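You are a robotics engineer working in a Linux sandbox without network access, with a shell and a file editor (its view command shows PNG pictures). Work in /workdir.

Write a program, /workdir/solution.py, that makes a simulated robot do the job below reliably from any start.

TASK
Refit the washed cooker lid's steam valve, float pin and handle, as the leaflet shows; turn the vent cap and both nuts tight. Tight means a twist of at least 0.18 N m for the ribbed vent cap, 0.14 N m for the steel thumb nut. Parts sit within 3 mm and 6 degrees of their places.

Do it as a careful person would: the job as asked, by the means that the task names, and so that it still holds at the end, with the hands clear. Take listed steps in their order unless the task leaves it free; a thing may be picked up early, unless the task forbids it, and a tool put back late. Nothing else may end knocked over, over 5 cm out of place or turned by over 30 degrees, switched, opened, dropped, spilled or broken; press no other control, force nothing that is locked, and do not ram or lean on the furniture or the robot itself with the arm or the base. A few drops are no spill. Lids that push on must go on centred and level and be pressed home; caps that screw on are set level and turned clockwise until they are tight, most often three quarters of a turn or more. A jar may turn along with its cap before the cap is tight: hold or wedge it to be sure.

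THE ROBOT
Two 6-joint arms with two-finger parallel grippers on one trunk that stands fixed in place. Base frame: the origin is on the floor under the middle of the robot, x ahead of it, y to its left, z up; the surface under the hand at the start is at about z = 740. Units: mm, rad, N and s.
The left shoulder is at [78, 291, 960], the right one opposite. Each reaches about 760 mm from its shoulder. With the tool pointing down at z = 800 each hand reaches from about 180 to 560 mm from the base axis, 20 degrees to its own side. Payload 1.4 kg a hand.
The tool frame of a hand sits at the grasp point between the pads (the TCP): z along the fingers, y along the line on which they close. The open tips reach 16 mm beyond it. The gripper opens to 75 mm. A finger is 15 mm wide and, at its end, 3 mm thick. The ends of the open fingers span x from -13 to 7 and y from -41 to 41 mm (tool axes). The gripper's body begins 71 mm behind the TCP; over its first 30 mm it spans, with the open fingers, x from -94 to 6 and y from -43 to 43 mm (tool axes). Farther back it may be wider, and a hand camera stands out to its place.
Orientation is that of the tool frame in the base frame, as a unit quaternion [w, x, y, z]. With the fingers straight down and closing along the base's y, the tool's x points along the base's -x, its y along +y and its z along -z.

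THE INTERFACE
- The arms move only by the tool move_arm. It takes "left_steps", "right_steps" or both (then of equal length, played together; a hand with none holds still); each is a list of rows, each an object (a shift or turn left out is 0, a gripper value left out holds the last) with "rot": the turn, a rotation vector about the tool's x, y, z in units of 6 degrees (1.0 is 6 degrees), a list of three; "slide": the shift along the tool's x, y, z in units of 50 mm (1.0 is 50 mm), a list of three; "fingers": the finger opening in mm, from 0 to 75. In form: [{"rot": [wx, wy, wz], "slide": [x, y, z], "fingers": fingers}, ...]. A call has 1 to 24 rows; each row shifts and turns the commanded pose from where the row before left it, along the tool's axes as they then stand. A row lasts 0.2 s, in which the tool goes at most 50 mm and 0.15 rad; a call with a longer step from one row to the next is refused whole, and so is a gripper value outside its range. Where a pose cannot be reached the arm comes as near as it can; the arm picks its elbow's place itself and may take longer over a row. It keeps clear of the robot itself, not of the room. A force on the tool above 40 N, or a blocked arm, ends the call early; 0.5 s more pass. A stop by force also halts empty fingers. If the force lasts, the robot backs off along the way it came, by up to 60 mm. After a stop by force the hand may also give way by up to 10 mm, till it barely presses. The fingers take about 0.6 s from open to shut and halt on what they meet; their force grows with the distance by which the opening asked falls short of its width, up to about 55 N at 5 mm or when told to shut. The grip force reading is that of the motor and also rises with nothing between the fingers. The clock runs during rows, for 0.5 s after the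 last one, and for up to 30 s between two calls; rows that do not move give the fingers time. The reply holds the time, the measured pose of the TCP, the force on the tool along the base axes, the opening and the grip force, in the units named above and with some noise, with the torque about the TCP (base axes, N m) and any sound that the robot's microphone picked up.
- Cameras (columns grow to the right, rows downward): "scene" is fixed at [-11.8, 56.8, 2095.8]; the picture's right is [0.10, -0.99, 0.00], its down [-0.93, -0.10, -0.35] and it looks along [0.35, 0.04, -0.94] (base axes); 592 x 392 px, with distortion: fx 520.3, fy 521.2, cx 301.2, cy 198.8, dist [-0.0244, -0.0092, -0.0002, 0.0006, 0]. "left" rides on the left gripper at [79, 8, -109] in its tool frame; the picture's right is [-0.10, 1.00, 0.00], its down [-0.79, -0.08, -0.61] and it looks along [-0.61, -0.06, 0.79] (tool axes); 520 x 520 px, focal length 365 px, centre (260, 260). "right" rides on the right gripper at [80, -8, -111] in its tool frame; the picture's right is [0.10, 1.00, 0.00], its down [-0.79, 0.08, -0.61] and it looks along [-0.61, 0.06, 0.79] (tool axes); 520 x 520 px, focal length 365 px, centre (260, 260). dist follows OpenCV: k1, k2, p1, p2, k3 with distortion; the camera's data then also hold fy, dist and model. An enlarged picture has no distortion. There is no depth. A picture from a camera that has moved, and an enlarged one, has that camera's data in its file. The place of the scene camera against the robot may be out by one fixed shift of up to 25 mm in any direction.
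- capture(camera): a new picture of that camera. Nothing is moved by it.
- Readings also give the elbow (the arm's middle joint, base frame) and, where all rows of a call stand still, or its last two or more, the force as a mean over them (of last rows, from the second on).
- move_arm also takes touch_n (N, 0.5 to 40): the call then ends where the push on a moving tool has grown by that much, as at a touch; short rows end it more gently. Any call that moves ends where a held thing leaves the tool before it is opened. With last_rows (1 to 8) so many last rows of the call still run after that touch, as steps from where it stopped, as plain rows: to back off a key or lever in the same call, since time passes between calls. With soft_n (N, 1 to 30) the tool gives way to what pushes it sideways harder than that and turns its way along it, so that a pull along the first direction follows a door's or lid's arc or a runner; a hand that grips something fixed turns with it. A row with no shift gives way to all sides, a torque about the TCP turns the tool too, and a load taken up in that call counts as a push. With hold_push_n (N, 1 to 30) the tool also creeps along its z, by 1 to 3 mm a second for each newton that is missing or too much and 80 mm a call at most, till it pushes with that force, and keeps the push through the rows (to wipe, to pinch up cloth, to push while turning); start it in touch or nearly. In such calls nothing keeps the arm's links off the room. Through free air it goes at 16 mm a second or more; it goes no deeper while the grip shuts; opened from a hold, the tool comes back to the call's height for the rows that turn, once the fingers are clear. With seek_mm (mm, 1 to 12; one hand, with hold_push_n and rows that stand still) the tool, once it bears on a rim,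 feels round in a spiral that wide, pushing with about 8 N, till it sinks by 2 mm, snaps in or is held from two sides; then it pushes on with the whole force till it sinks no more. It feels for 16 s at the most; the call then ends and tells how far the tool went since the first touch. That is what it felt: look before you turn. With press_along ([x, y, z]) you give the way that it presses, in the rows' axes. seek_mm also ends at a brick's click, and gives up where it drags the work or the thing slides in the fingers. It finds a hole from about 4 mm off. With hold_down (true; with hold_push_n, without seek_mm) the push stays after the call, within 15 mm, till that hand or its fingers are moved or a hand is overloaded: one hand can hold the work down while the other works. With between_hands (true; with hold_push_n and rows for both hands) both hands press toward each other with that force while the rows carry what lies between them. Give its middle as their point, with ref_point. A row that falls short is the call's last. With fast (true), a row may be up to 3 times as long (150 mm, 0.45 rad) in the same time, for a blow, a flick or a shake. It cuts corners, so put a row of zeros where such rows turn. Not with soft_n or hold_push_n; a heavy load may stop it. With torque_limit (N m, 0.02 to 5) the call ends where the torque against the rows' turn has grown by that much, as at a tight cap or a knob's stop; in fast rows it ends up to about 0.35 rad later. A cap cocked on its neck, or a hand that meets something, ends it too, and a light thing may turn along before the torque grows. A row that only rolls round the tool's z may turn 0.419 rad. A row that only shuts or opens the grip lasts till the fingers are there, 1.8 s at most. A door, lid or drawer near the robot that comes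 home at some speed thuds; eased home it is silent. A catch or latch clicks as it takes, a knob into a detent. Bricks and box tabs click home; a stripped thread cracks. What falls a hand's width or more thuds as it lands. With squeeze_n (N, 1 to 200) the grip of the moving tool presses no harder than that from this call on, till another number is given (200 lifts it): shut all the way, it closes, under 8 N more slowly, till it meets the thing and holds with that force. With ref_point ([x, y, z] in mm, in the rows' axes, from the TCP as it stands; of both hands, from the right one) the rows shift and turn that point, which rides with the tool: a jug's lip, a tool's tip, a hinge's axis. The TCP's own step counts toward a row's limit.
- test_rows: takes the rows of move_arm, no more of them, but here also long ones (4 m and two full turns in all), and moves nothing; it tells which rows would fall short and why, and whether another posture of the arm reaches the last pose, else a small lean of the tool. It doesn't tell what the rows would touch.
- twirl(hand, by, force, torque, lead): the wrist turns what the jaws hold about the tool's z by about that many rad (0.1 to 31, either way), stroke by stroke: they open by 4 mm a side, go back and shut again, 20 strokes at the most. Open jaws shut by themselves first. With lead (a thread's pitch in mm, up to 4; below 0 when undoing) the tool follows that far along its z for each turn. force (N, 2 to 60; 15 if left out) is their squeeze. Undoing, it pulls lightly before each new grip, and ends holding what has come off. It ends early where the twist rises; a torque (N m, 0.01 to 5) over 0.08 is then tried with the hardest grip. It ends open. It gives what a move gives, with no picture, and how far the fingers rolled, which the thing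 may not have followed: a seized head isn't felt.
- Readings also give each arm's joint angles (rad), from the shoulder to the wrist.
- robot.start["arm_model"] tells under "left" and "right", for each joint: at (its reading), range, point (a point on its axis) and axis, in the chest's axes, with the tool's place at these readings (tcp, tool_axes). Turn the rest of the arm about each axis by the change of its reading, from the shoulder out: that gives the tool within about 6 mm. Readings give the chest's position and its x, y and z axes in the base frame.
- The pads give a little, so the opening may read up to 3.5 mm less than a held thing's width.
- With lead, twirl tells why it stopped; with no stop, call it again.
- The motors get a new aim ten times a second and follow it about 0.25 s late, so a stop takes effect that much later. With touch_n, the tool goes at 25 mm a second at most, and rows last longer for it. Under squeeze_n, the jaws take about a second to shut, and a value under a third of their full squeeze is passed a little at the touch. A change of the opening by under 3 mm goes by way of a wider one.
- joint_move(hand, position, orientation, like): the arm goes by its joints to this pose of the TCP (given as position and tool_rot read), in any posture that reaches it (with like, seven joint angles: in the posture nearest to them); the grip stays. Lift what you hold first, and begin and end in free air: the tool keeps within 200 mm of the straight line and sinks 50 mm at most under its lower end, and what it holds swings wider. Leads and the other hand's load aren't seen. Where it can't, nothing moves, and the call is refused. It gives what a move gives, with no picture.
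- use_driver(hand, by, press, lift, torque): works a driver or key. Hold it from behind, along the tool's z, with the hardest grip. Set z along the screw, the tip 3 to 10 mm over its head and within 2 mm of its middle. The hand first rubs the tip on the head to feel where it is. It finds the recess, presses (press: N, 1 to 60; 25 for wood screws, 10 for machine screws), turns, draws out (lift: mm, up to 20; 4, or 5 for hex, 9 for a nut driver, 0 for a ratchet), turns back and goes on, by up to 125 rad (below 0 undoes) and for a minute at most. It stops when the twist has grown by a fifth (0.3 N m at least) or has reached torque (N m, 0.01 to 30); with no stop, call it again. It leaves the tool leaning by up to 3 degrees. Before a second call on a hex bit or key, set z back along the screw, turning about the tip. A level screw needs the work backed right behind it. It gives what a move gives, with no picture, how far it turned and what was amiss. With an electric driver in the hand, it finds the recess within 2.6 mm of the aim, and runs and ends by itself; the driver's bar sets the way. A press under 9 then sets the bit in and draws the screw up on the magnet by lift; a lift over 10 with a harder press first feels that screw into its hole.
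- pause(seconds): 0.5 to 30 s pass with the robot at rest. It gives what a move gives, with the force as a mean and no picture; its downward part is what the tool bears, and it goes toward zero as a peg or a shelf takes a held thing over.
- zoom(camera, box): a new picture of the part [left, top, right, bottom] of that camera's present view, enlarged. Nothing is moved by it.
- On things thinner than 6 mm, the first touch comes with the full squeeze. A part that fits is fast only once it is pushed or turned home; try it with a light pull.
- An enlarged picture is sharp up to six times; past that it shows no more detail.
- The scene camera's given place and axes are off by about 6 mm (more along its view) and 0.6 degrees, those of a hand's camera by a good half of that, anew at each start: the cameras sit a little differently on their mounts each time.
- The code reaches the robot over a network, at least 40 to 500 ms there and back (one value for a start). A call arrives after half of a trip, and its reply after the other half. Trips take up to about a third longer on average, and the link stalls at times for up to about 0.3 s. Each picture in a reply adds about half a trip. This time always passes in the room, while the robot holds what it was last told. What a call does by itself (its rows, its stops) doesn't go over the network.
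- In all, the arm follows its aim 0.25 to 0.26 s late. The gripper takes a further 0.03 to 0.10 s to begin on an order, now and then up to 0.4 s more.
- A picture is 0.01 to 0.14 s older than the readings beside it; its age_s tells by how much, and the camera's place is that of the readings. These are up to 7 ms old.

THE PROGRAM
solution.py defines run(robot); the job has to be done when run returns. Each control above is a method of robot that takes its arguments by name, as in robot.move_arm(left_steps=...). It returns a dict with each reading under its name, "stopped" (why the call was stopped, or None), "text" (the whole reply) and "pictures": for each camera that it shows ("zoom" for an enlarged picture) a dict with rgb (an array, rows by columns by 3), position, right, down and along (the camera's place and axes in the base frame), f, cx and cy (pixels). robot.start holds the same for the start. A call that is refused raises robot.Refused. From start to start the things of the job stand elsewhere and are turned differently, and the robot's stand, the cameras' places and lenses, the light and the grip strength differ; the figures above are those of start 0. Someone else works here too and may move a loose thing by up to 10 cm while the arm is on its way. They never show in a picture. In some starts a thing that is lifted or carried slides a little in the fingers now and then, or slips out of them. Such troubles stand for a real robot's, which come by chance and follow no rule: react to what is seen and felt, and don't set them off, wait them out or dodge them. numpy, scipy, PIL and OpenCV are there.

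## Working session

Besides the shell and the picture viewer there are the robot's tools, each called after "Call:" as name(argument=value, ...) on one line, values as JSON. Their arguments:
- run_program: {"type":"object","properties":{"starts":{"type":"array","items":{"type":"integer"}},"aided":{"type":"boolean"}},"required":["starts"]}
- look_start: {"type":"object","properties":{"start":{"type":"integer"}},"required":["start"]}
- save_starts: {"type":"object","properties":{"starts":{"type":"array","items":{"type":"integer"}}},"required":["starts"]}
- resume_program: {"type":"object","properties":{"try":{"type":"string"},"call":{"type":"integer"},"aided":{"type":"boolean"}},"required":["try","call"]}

Start 0 reads:
clock: 0.0
left_position: [298.9, 150.3, 977.9]
left_tool_rot: [0.003, 0.001, 1.0, 0.0]
left_contact_force: [-0.2, 0.0, 0.0]
left_moment: [0.02, 0.01, 0.0]
left_opening: 75.2
left_finger_force: 0.3
left_joint angles: [0.487, 0.178, 0.0, 1.639, 1.321, 1.573, 0.485]
left_elbow: [118.8, 270.2, 1220.2]
right_position: [264.4, -69.2, 977.9]
right_tool_rot: [0.0, -0.001, 1.0, 0.0]
right_contact_force: [0.2, 0.7, 0.0]
right_moment: [-0.02, 0.01, 0.03]
right_opening: 74.6
right_finger_force: 0.1
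right_joint angles: [0.749, 0.255, 0.0, 1.545, 1.34, 1.571, 0.747]
right_elbow: [119.7, -241.7, 1216.4]
chest position: [-0.0, 0.0, 960.0]
chest axes: [[1.0, 0.0, 0.0], [0.0, 1.0, 0.0], [0.0, 0.0, 1.0]]
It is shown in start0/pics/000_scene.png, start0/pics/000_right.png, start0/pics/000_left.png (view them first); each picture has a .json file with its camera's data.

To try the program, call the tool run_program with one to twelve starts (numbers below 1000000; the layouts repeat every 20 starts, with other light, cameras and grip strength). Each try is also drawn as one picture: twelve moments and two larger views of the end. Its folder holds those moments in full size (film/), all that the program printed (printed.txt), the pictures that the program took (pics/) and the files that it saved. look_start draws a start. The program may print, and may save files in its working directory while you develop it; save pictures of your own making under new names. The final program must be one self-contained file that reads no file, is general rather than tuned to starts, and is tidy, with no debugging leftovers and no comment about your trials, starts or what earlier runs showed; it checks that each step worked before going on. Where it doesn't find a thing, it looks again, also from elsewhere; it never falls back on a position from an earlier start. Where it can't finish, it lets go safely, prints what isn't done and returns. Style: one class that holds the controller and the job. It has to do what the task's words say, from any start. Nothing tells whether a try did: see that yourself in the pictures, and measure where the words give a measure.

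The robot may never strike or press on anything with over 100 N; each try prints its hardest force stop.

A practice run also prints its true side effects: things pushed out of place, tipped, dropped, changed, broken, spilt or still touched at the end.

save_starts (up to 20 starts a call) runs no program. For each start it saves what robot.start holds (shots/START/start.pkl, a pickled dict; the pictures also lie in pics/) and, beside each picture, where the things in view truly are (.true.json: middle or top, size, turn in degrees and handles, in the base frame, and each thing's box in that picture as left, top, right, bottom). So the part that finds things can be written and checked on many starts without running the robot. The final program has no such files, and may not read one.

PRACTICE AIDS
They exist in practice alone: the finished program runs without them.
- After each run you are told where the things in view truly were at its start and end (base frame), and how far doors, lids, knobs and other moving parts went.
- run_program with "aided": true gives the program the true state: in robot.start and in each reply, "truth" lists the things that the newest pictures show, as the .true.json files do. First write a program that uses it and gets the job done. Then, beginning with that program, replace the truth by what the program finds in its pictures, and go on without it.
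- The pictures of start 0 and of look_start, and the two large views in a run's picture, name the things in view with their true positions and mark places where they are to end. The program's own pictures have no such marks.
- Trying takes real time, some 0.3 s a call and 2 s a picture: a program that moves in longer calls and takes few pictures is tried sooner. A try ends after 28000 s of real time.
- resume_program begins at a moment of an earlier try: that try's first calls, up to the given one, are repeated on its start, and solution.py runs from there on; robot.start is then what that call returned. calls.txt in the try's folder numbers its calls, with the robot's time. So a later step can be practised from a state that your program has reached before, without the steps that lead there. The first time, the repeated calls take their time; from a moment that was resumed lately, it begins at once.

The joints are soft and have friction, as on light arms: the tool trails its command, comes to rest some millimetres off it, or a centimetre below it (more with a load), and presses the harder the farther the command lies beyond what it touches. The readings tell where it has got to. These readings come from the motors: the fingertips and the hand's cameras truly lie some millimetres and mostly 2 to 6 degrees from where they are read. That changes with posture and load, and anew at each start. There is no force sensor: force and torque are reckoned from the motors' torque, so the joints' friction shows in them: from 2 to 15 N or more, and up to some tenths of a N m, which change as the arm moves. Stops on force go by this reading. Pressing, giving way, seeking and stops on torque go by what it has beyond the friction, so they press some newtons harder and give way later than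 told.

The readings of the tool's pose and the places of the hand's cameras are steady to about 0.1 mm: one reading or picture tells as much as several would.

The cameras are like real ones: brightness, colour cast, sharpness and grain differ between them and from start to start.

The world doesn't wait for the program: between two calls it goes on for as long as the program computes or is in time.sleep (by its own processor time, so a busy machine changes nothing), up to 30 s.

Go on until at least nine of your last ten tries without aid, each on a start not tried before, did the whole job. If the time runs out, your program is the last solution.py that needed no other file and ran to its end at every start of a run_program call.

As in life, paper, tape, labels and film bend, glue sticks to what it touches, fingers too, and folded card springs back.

```bash
cd /workdir; ls -laR . | head -60; cat start0/pics/*.json; nproc; python3 -c "import cv2,scipy,numpy;print(cv2.__version__,scipy.__version__,numpy.__version__)"
```

```text
.:
total 16
drwxr-xr-x  4 agent agent 4096 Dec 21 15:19 .
drwxr-xr-x 22 root  root  4096 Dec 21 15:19 ..
drwxr-xr-x  2 agent agent 4096 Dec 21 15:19 pics
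drwxr-xr-x  3 agent agent 4096 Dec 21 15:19 start0

./pics:
total 8
drwxr-xr-x 2 agent agent 4096 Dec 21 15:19 .
drwxr-xr-x 4 agent agent 4096 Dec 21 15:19 ..

./start0:
total 12
drwxr-xr-x 3 agent agent 4096 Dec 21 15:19 .
drwxr-xr-x 4 agent agent 4096 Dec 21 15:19 ..
drwxr-xr-x 2 agent agent 4096 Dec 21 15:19 pics

./start0/pics:
total 940
drwxr-xr-x 2 agent agent   4096 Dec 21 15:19 .
drwxr-xr-x 3 agent agent   4096 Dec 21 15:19 ..
-rw-r--r-- 1 agent agent    193 Jan  1  1970 000_left.json
-rw-r--r-- 1 agent agent 321205 Jan  1  1970 000_left.png
-rw-r--r-- 1 agent agent    192 Jan  1  1970 000_right.json
-rw-r--r-- 1 agent agent 317912 Jan  1  1970 000_right.png
-rw-r--r-- 1 agent agent    275 Jan  1  1970 000_scene.json
-rw-r--r-- 1 agent agent 297173 Jan  1  1970 000_scene.png
{"position": [220.3, 158.9, 1086.2], "right": [0.1001, 0.995, 0.0], "down": [0.7836, -0.0789, 0.6162], "along": [0.6131, -0.0616, -0.7876], "f": 364.8, "cx": 260.0, "cy": 260.0, "age_s": 0.038}{"position": [184.0, -77.6, 1088.1], "right": [-0.0991, 0.9951, 0.0006], "down": [0.7862, 0.0779, 0.6131], "along": [0.61, 0.0612, -0.79], "f": 364.8, "cx": 260.0, "cy": 260.0, "age_s": 0.033}{"position": [-11.8, 56.8, 2095.8], "right": [0.1037, -0.9946, 0.0], "down": [-0.9322, -0.0972, -0.3487], "along": [0.3468, 0.0362, -0.9372], "f": 520.3, "cx": 301.2, "cy": 198.8, "fy": 521.2, "dist": [-0.0244, -0.0092, -0.0002, 0.0006, 0], "model": "radial", "age_s": 0.026}2
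4.12.0 1.16.1 2.3.5
```

View /workdir/start0/pics/000_scene.png

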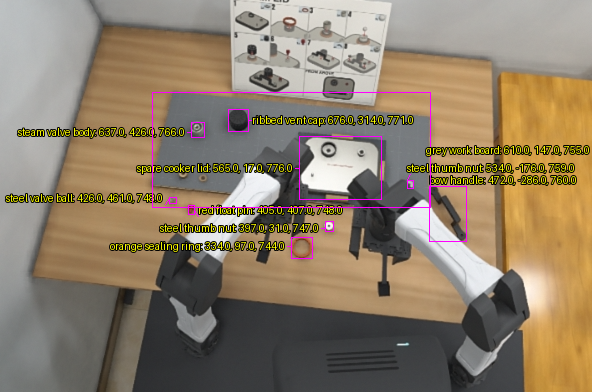

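View /workdir/start0/pics/000_right.png

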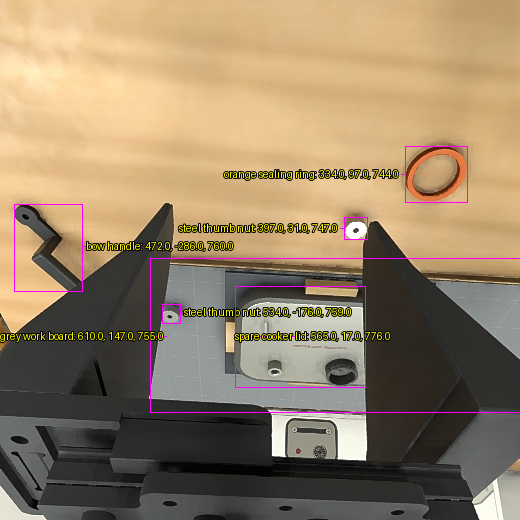

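View /workdir/start0/pics/000_left.png

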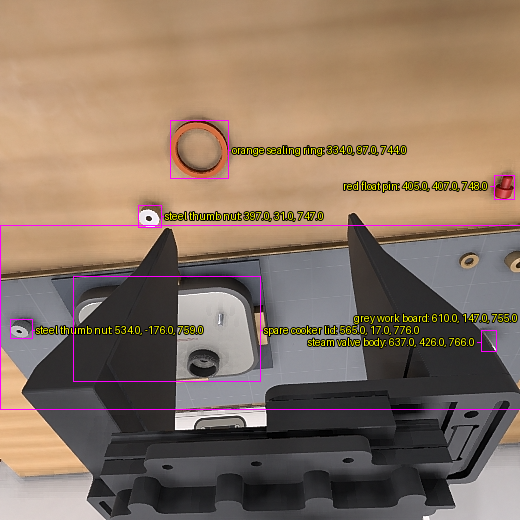

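Call:
save_starts(starts=[0,1,2,3,4,5,6,7,8,9,10,11,12,13,14,15,16,17,18,19])

```text
shots/0: start.pkl, pics/000_scene.true.json, pics/000_right.true.json, pics/000_left.true.json
shots/1: start.pkl, pics/000_scene.true.json, pics/000_right.true.json, pics/000_left.true.json
shots/2: start.pkl, pics/000_scene.true.json, pics/000_right.true.json, pics/000_left.true.json
shots/3: start.pkl, pics/000_scene.true.json, pics/000_right.true.json, pics/000_left.true.json
shots/4: start.pkl, pics/000_scene.true.json, pics/000_right.true.json, pics/000_left.true.json
shots/5: start.pkl, pics/000_scene.true.json, pics/000_right.true.json, pics/000_left.true.json
shots/6: start.pkl, pics/000_scene.true.json, pics/000_right.true.json, pics/000_left.true.json
shots/7: start.pkl, pics/000_scene.true.json, pics/000_right.true.json, pics/000_left.true.json
shots/8: start.pkl, pics/000_scene.true.json, pics/000_right.true.json, pics/000_left.true.json
shots/9: start.pkl, pics/000_scene.true.json, pics/000_right.true.json, pics/000_left.true.json
shots/10: start.pkl, pics/000_scene.true.json, pics/000_right.true.json, pics/000_left.true.json
shots/11: start.pkl, pics/000_scene.true.json, pics/000_right.true.json, pics/000_left.true.json
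shots/12: start.pkl, pics/000_scene.true.json, pics/000_right.true.json, pics/000_left.true.json
shots/13: start.pkl, pics/000_scene.true.json, pics/000_right.true.json, pics/000_left.true.json
shots/14: start.pkl, pics/000_scene.true.json, pics/000_right.true.json, pics/000_left.true.json
shots/15: start.pkl, pics/000_scene.true.json, pics/000_right.true.json, pics/000_left.true.json
shots/16: start.pkl, pics/000_scene.true.json, pics/000_right.true.json, pics/000_left.true.json
shots/17: start.pkl, pics/000_scene.true.json, pics/000_right.true.json, pics/000_left.true.json
shots/18: start.pkl, pics/000_scene.true.json, pics/000_right.true.json, pics/000_left.true.json
shots/19: start.pkl, pics/000_scene.true.json, pics/000_right.true.json, pics/000_left.true.json
```

```bash
cd /workdir; cat > solution.py <<'EOF'
import numpy as np
from PIL import Image
def run(robot):
    print({k:v for k,v in robot.start.items() if k not in('pictures',)})
    for i,b in enumerate([[220,0,400,120],[228,0,310,60],[305,0,395,60],[228,45,310,105],[305,50,395,110],[285,120,395,210],[150,90,260,220]]):
        r=robot.zoom(camera='scene',box=b)
        print(r['text'])
        p=r['pictures']['zoom']
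        print({k:v for k,v in p.items() if k!='rgb'},p['rgb'].shape)
        Image.fromarray(p['rgb']).save(f'z{i}.png')
EOF
```

```text
(no output)
```

Call:
run_program(starts=[0], aided=true)

```text
start 0: the program ran to its end; ended at 3 s after 7 calls; force stops 0; side effects: none; picture: runs/002_start0/film.png
truly, at the start (base frame, mm): orange sealing ring middle [334.0, 97.0, 744.0], turned -85.0 degrees; steam valve body middle [637.0, 426.0, 766.0], turned -74.0 degrees; steel valve ball middle [426.0, 461.0, 748.0], turned 12.0 degrees; red float pin middle [405.0, 407.0, 748.0], turned 89.0 degrees; bow handle middle [472.0, -286.0, 760.0], turned -148.0 degrees; ribbed vent cap middle [676.0, 314.0, 771.0], turned -179.0 degrees; steel thumb nut middle [534.0, -176.0, 759.0], turned -73.0 degrees; steel thumb nut middle [397.0, 31.0, 747.0], turned 97.0 degrees; spare cooker lid middle [565.0, 17.0, 776.0], turned -90.0 degrees; grey work board middle [610.0, 147.0, 755.0], turned -90.0 degrees
truly, at the end (base frame, mm): orange sealing ring middle [334.0, 97.0, 744.0], turned -85.0 degrees; steam valve body middle [637.0, 426.0, 766.0], turned -74.0 degrees; steel valve ball middle [426.0, 461.0, 748.0], turned 12.0 degrees; red float pin middle [405.0, 407.0, 748.0], turned 89.0 degrees; bow handle middle [472.0, -286.0, 760.0], turned -148.0 degrees; ribbed vent cap middle [676.0, 314.0, 771.0], turned -179.0 degrees; steel thumb nut middle [534.0, -176.0, 759.0], turned -73.0 degrees; steel thumb nut middle [397.0, 31.0, 747.0], turned 97.0 degrees; spare cooker lid middle [565.0, 17.0, 776.0], turned -90.0 degrees; grey work board middle [610.0, 147.0, 755.0], turned -90.0 degrees
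.0, 255.4], [308.3, -69.3, 258.2], [337.3, -42.4, 184.3], [308.4, -69.3, 148.9]], 'axis': [[0.0, 0.0, 1.0], [-0.6806, 0.7326, 0.0], [0.0, 0.0, 0.0], [-0.6806, 0.7326, 0.0], [-0.6806, 0.7326, 0.0], [-0.7326, -0.6806, -0.0009], [0.0007, 0.0006, -1.0]], 'slides': [False, False, False, False, False, False, False], 'tcp': [264.4, -69.3, 17.9], 'tool_axes': [[-1.0, -0.0017, -0.0007], [-0.0017, 1.0, 0.0006], [0.0007, 0.0006, -1.0]]}}}
3.25 times; it has an f, cx and cy of its own
{'position': array([ -11.8,   56.8, 2095.8]), 'right': array([ 0.1037, -0.9946,  0.    ]), 'down': array([-0.9322, -0.0972, -0.3487]), 'along': array([ 0.3468,  0.0362, -0.9372]), 'f': 1693.2, 'cx': 267.4, 'cy': 648.5, 'age_s': 0.047} (393, 592, 3)
6.49 times; it has an f, cx and cy of its own
{'position': array([ -11.8,   56.8, 2095.8]), 'right': array([ 0.1037, -0.9946,  0.    ]), 'down': array([-0.9322, -0.0972, -0.3487]), 'along': array([ 0.3468,  0.0362, -0.9372]), 'f': 3374.6, 'cx': 506.0, 'cy': 1292.7, 'age_s': 0.039} (393, 592, 3)
6.49 times; it has an f, cx and cy of its own
{'position': array([ -11.8,   56.8, 2095.8]), 'right': array([ 0.1037, -0.9946,  0.    ]), 'down': array([-0.9322, -0.0972, -0.3487]), 'along': array([ 0.3468,  0.0362, -0.9372]), 'f': 3374.6, 'cx': -21.6, 'cy': 1292.7, 'age_s': 0.034} (393, 592, 3)
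6.51 times; it has an f, cx and cy of its own
{'position': array([ -11.8,   56.8, 2095.8]), 'right': array([ 0.1037, -0.9946,  0.    ]), 'down': array([-0.9322, -0.0972, -0.3487]), 'along': array([ 0.3468,  0.0362, -0.9372]), 'f': 3388.7, 'cx': 506.3, 'cy': 1002.8, 'age_s': 0.026} (393, 592, 3)
6.51 times; it has an f, cx and cy of its own
{'position': array([ -11.8,   56.8, 2095.8]), 'right': array([ 0.1037, -0.9946,  0.    ]), 'down': array([-0.9322, -0.0972, -0.3487]), 'along': array([ 0.3468,  0.0362, -0.9372]), 'f': 3388.7, 'cx': -22.4, 'cy': 970.0, 'age_s': 0.021} (393, 592, 3)
4.36 times; it has an f, cx and cy of its own
{'position': array([ -11.8,   56.8, 2095.8]), 'right': array([ 0.1037, -0.9946,  0.    ]), 'down': array([-0.9322, -0.0972, -0.3487]), 'along': array([ 0.3468,  0.0362, -0.9372]), 'f': 2270.8, 'cx': 126.3, 'cy': 343.4, 'age_s': 0.049} (393, 592, 3)
3.02 times; it has an f, cx and cy of its own
{'position': array([ -11.8,   56.8, 2095.8]), 'right': array([ 0.1037, -0.9946,  0.    ]), 'down': array([-0.9322, -0.0972, -0.3487]), 'along': array([ 0.3468,  0.0362, -0.9372]), 'f': 1568.9, 'cx': 586.9, 'cy': 328.5, 'age_s': 0.031} (393, 592, 3)
```

```bash
cd /workdir; ls -R runs; cat runs/002_start0/printed.txt | head -c 7000; echo; cat shots/0/pics/000_scene.true.json
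```

```text
runs:
002_start0

runs/002_start0:
calls.txt
film
film.png
pics
printed.txt
solution.py
z0.png
z1.png
z2.png
z3.png
z4.png
z5.png
z6.png

runs/002_start0/film:
00_0s.png
01_0s.png
02_0s.png
03_0s.png
04_0s.png
05_0s.png
06_3s.png
07_3s.png
08_3s.png
09_3s.png
10_3s.png
11_3s.png

runs/002_start0/pics:
000_left.json
000_left.png
000_right.json
000_right.png
000_scene.json
000_scene.png
001_zoom.json
001_zoom.png
002_zoom.json
002_zoom.png
003_zoom.json
003_zoom.png
004_zoom.json
004_zoom.png
005_zoom.json
005_zoom.png
006_zoom.json
006_zoom.png
007_zoom.json
007_zoom.png
{'stopped': None, 'text': 'clock: 0.0\nleft_position: [298.9, 150.3, 977.9]\nleft_tool_rot: [0.003, 0.001, 1.0, 0.0]\nleft_contact_force: [-0.2, 0.0, 0.0]\nleft_moment: [0.02, 0.01, 0.0]\nleft_opening: 75.2\nleft_finger_force: 0.3\nleft_joint angles: [0.487, 0.178, 0.0, 1.639, 1.321, 1.573, 0.485]\nleft_elbow: [118.8, 270.2, 1220.2]\nright_position: [264.4, -69.2, 977.9]\nright_tool_rot: [0.0, -0.001, 1.0, 0.0]\nright_contact_force: [0.2, 0.7, 0.0]\nright_moment: [-0.02, 0.01, 0.03]\nright_opening: 74.6\nright_finger_force: 0.1\nright_joint angles: [0.749, 0.255, 0.0, 1.545, 1.34, 1.571, 0.747]\nright_elbow: [119.7, -241.7, 1216.4]\nchest position: [-0.0, 0.0, 960.0]\nchest axes: [[1.0, 0.0, 0.0], [0.0, 1.0, 0.0], [0.0, 0.0, 1.0]]', 'clock': 0.0, 'left_position': [298.9, 150.3, 977.9], 'left_tool_rot': [0.003, 0.001, 1.0, 0.0], 'left_contact_force': [-0.2, 0.0, 0.0], 'left_moment': [0.02, 0.01, 0.0], 'left_opening': 75.2, 'left_finger_force': 0.3, 'left_joint angles': [0.487, 0.178, 0.0, 1.639, 1.321, 1.573, 0.485], 'left_elbow': [118.8, 270.2, 1220.2], 'right_position': [264.4, -69.2, 977.9], 'right_tool_rot': [0.0, -0.001, 1.0, 0.0], 'right_contact_force': [0.2, 0.7, 0.0], 'right_moment': [-0.02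, 0.01, 0.03], 'right_opening': 74.6, 'right_finger_force': 0.1, 'right_joint angles': [0.749, 0.255, 0.0, 1.545, 1.34, 1.571, 0.747], 'right_elbow': [119.7, -241.7, 1216.4], 'chest position': [-0.0, 0.0, 960.0], 'chest axes': [[1.0, 0.0, 0.0], [0.0, 1.0, 0.0], [0.0, 0.0, 1.0]], 'truth': [{'name': 'orange sealing ring', 'centre': [334.0, 97.0, 744.0], 'size': [55.0, 55.0, 8.0], 'yaw': -85.0, 'tilt': 0, 'foot_top_z': [740.0, 748.0]}, {'name': 'steam valve body', 'centre': [637.0, 426.0, 766.0], 'size': [34.0, 34.0, 28.0], 'yaw': -74.0, 'tilt': 0, 'foot_top_z': [752.0, 780.0]}, {'name': 'steel valve ball', 'centre': [426.0, 461.0, 748.0], 'size': [16.0, 16.0, 16.0], 'yaw': 12.0, 'tilt': 0, 'foot_top_z': [740.0, 756.0]}, {'name': 'red float pin', 'centre': [405.0, 407.0, 748.0], 'size': [16.0, 16.0, 23.0], 'yaw': 89.0, 'tilt': 90, 'foot_top_z': [738.0, 757.0]}, {'name': 'bow handle', 'centre': [472.0, -286.0, 760.0], 'size': [168.0, 23.0, 40.0], 'yaw': -148.0, 'tilt': 0, 'foot_top_z': [740.0, 780.0]}, {'name': 'ribbed vent cap', 'centre': [676.0, 314.0, 771.0], 'size': [52.0, 52.0, 39.0], 'yaw': -179.0, 'tilt': 0, 'foot_top_z': [752.0, 791.0]}, {'name': 'steel thumb nut', 'centre': [534.0, -176.0, 759.0], 'size': [22.0, 21.0, 15.0], 'yaw': -73.0, 'tilt': 0, 'foot_top_z': [752.0, 767.0]}, {'name': 'steel thumb nut', 'centre': [397.0, 31.0, 747.0], 'size': [22.0, 21.0, 15.0], 'yaw': 97.0, 'tilt': 0, 'foot_top_z': [740.0, 755.0]}, {'name': 'spare cooker lid', 'centre': [565.0, 17.0, 776.0], 'size': [220.0, 170.0, 40.0], 'yaw': -90.0, 'tilt': 0, 'foot_top_z': [756.0, 796.0]}, {'name': 'grey work board', 'centre': [610.0, 147.0, 755.0], 'size': [760.0, 300.0, 30.0], 'yaw': -90.0, 'tilt': 0, 'foot_top_z': [740.0, 770.0]}], 'arm_model': {'left': {'at': [0.48764, 0.17802, 0.0, 1.63817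, 1.32087, 1.57272, 0.48555], 'range': [[-2.58309, 3.01942], [-1.53589, 2.05949], [0.0, 0.0], [0.03491, 3.05433], [-1.53589, 1.53589], [0.03491, 3.10669], [-2.05949, 2.05949]], 'point': [[60.0, 300.0, -40.9], [77.7, 290.6, 0.0], [77.7, 290.6, 0.0], [119.0, 268.7, 259.8], [341.8, 150.5, 258.5], [377.0, 131.9, 184.7], [342.3, 150.4, 149.2]], 'axis': [[0.0, 0.0, -1.0], [0.4685, 0.8834, 0.0], [0.0, 0.0, 0.0], [0.4685, 0.8834, 0.0], [0.4685, 0.8834, 0.0], [0.8834, -0.4685, 0.0044], [-0.0048, 0.0005, 1.0]], 'slides': [False, False, False, False, False, False, False], 'tcp': [298.9, 150.4, 18.0], 'tool_axes': [[-1.0, 0.0021, -0.0048], [0.0021, 1.0, -0.0005], [0.0048, -0.0005, -1.0]]}, 'right': {'at': [0.74857, 0.25534, 0.0, 1.54462, 1.34076, 1.5708, 0.74683], 'range': [[-2.58309, 3.01942], [-1.53589, 2.05949], [0.0, 0.0], [0.03491, 3.05433], [-1.53589, 1.53589], [0.03491, 3.10669], [-2.05949, 2.05949]], 'point': [[60.0, -300.0, -40.9], [74.6, -286.4, 0.0], [74.6, -286.4, 0.0], [123.5, -241.0, 255.4], [308.3, -69.3, 258.2], [337.3, -42.4, 184.3], [308.4, -69.3, 148.9]], 'axis': [[0.0, 0.0, 1.0], [-0.6806, 0.7326, 0.0], [0.0, 0.0, 0.0], [-0.6806, 0.7326, 0.0], [-0.6806, 0.7326, 0.0], [-0.7326, -0.6806, -0.0009], [0.0007, 0.0006, -1.0]], 'slides': [False, False, False, False, False, False, False], 'tcp': [264.4, -69.3, 17.9], 'tool_axes': [[-1.0, -0.0017, -0.0007], [-0.0017, 1.0, 0.0006], [0.0007, 0.0006, -1.0]]}}}
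3.25 times; it has an f, cx and cy of its own
{'position': array([ -11.8,   56.8, 2095.8]), 'right': array([ 0.1037, -0.9946,  0.    ]), 'down': array([-0.9322, -0.0972, -0.3487]), 'along': array([ 0.3468,  0.0362, -0.9372]), 'f': 1693.2, 'cx': 267.4, 'cy': 648.5, 'age_s': 0.047} (393, 592, 3)
6.49 times; it has an f, cx and cy of its own
{'position': array([ -11.8,   56.8, 2095.8]), 'right': array([ 0.1037, -0.9946,  0.    ]), 'down': array([-0.9322, -0.0972, -0.3487]), 'along': array([ 0.3468,  0.0362, -0.9372]), 'f': 3374.6, 'cx': 506.0, 'cy': 1292.7, 'age_s': 0.039} (393, 592, 3)
6.49 times; it has an f, cx and cy of its own
{'position': array([ -11.8,   56.8, 2095.8]), 'right': array([ 0.1037, -0.9946,  0.    ]), 'down': array([-0.9322, -0.0972, -0.3487]), 'along': array([ 0.3468,  0.0362, -0.9372]), 'f': 3374.6, 'cx': -21.6, 'cy': 1292.7, 'age_s': 0.034} (393, 592, 3)
6.51 times; it has an f, cx and cy of its own
{'position': array([ -11.8,   56.8, 2095.8]), 'right': array([ 0.1037, -0.9946,  0.    ]), 'down': array([-0.9322, -0.0972, -0.3487]), 'along': array([ 0.3468,  0.0362, -0.9372]), 'f': 3388.7, 'cx': 506.3, 'cy': 1002.8, 'age_s': 0.026} (393, 592, 3)
6.51 times; it has an f, cx and cy of its own
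{'position': array([ -11.8,   56.8, 2095.8]), 'right': array([ 0.1037, -0.9946,  0.    ]), 'down': array([-0.9322, -0.0972, -0.3487]), 'along': array([ 0.3468,  0.0362, -0.9372]), 'f': 3388.7, 'cx': -22.4, 'cy': 970.0, 'age_s': 0.021} (393, 592, 3)
4.36 times; it has an f, cx and cy of its own
{'position': array([ -11.8,   56.8, 2095.8]), 'right': array([ 0.1037, -0.9946,  0.    ]), 'down': array([-0.9322, -0.0972, -0.3487]), 'along': array([ 0.3468,  0.0362, -0.9372]), 'f': 2270.8, 'cx': 126.3, 'cy': 343.4, 'age_s': 0.049} (393, 592, 3)
3.02 times; it has an f, cx and cy of its own
{'position': array([ -11.8,   56.8, 2095.8]), 'right': array([ 0.1037, -0.9946,  0.    ]), 'down': array([-0.9322, -0.0972, -0.3487]), 'along': array([ 0.3468,  0.0362, -0.9372]), 'f': 1568.9, 'cx': 586.9, 'cy': 328.5, 'age_s': 0.031} (393, 592, 3)

{"time_s": 0.0, "things": [{"name": "orange sealing ring", "centre": [334.0, 97.0, 744.0], "size": [55.0, 55.0, 8.0], "yaw": -85.0, "tilt": 0, "foot_top_z": [740.0, 748.0], "box": [291, 237, 312, 258]}, {"name": "steam valve body", "centre": [637.0, 426.0, 766.0], "size": [34.0, 34.0, 28.0], "yaw": -74.0, "tilt": 0, "foot_top_z": [752.0, 780.0], "box": [191, 122, 204, 137]}, {"name": "steel valve ball", "centre": [426.0, 461.0, 748.0], "size": [16.0, 16.0, 16.0], "yaw": 12.0, "tilt": 0, "foot_top_z": [740.0, 756.0], "box": [169, 197, 176, 203]}, {"name": "red float pin", "centre": [405.0, 407.0, 748.0], "size": [16.0, 16.0, 23.0], "yaw": 89.0, "tilt": 90, "foot_top_z": [738.0, 757.0], "box": [188, 205, 194, 214]}, {"name": "bow handle", "centre": [472.0, -286.0, 760.0], "size": [168.0, 23.0, 40.0], "yaw": -148.0, "tilt": 0, "foot_top_z": [740.0, 780.0], "box": [429, 186, 466, 241]}, {"name": "ribbed vent cap", "centre": [676.0, 314.0, 771.0], "size":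 [52.0, 52.0, 39.0], "yaw": -179.0, "tilt": 0, "foot_top_z": [752.0, 791.0], "box": [228, 109, 248, 131]}, {"name": "steel thumb nut", "centre": [534.0, -176.0, 759.0], "size": [22.0, 21.0, 15.0], "yaw": -73.0, "tilt": 0, "foot_top_z": [752.0, 767.0], "box": [407, 180, 413, 188]}, {"name": "steel thumb nut", "centre": [397.0, 31.0, 747.0], "size": [22.0, 21.0, 15.0], "yaw": 97.0, "tilt": 0, "foot_top_z": [740.0, 755.0], "box": [325, 221, 333, 231]}, {"name": "spare cooker lid", "centre": [565.0, 17.0, 776.0], "size": [220.0, 170.0, 40.0], "yaw": -90.0, "tilt": 0, "foot_top_z": [756.0, 796.0], "box": [299, 136, 381, 199]}, {"name": "grey work board", "centre": [610.0, 147.0, 755.0], "size": [760.0, 300.0, 30.0], "yaw": -90.0, "tilt": 0, "foot_top_z": [740.0, 770.0], "box": [152, 92, 430, 207]}]}
```

```bash
cd /workdir; cat > mont.py <<'EOF'
import sys
from PIL import Image
def mont(files,out,cols=2,scale=1.0):
    ims=[Image.open(f).convert('RGB') for f in files]
    if scale!=1: ims=[i.resize((int(i.width*scale),int(i.height*scale)),Image.LANCZOS) for i in ims]
    w=max(i.width for i in ims);h=max(i.height for i in ims)
    rows=(len(ims)+cols-1)//cols
    M=Image.new('RGB',(w*cols,h*rows))
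    for k,i in enumerate(ims): M.paste(i,((k%cols)*w,(k//cols)*h))
    M.save(out)
if __name__=='__main__':
    mont(sys.argv[4:],sys.argv[1],int(sys.argv[2]),float(sys.argv[3]))
EOF
R=runs/002_start0; python3 mont.py /tmp/a.png 2 1.5 $R/z1.png $R/z2.png $R/z3.png $R/z4.png; python3 mont.py /tmp/b.png 2 1.3 $R/z0.png $R/z5.png $R/z6.png
```

```text
(no output)
```

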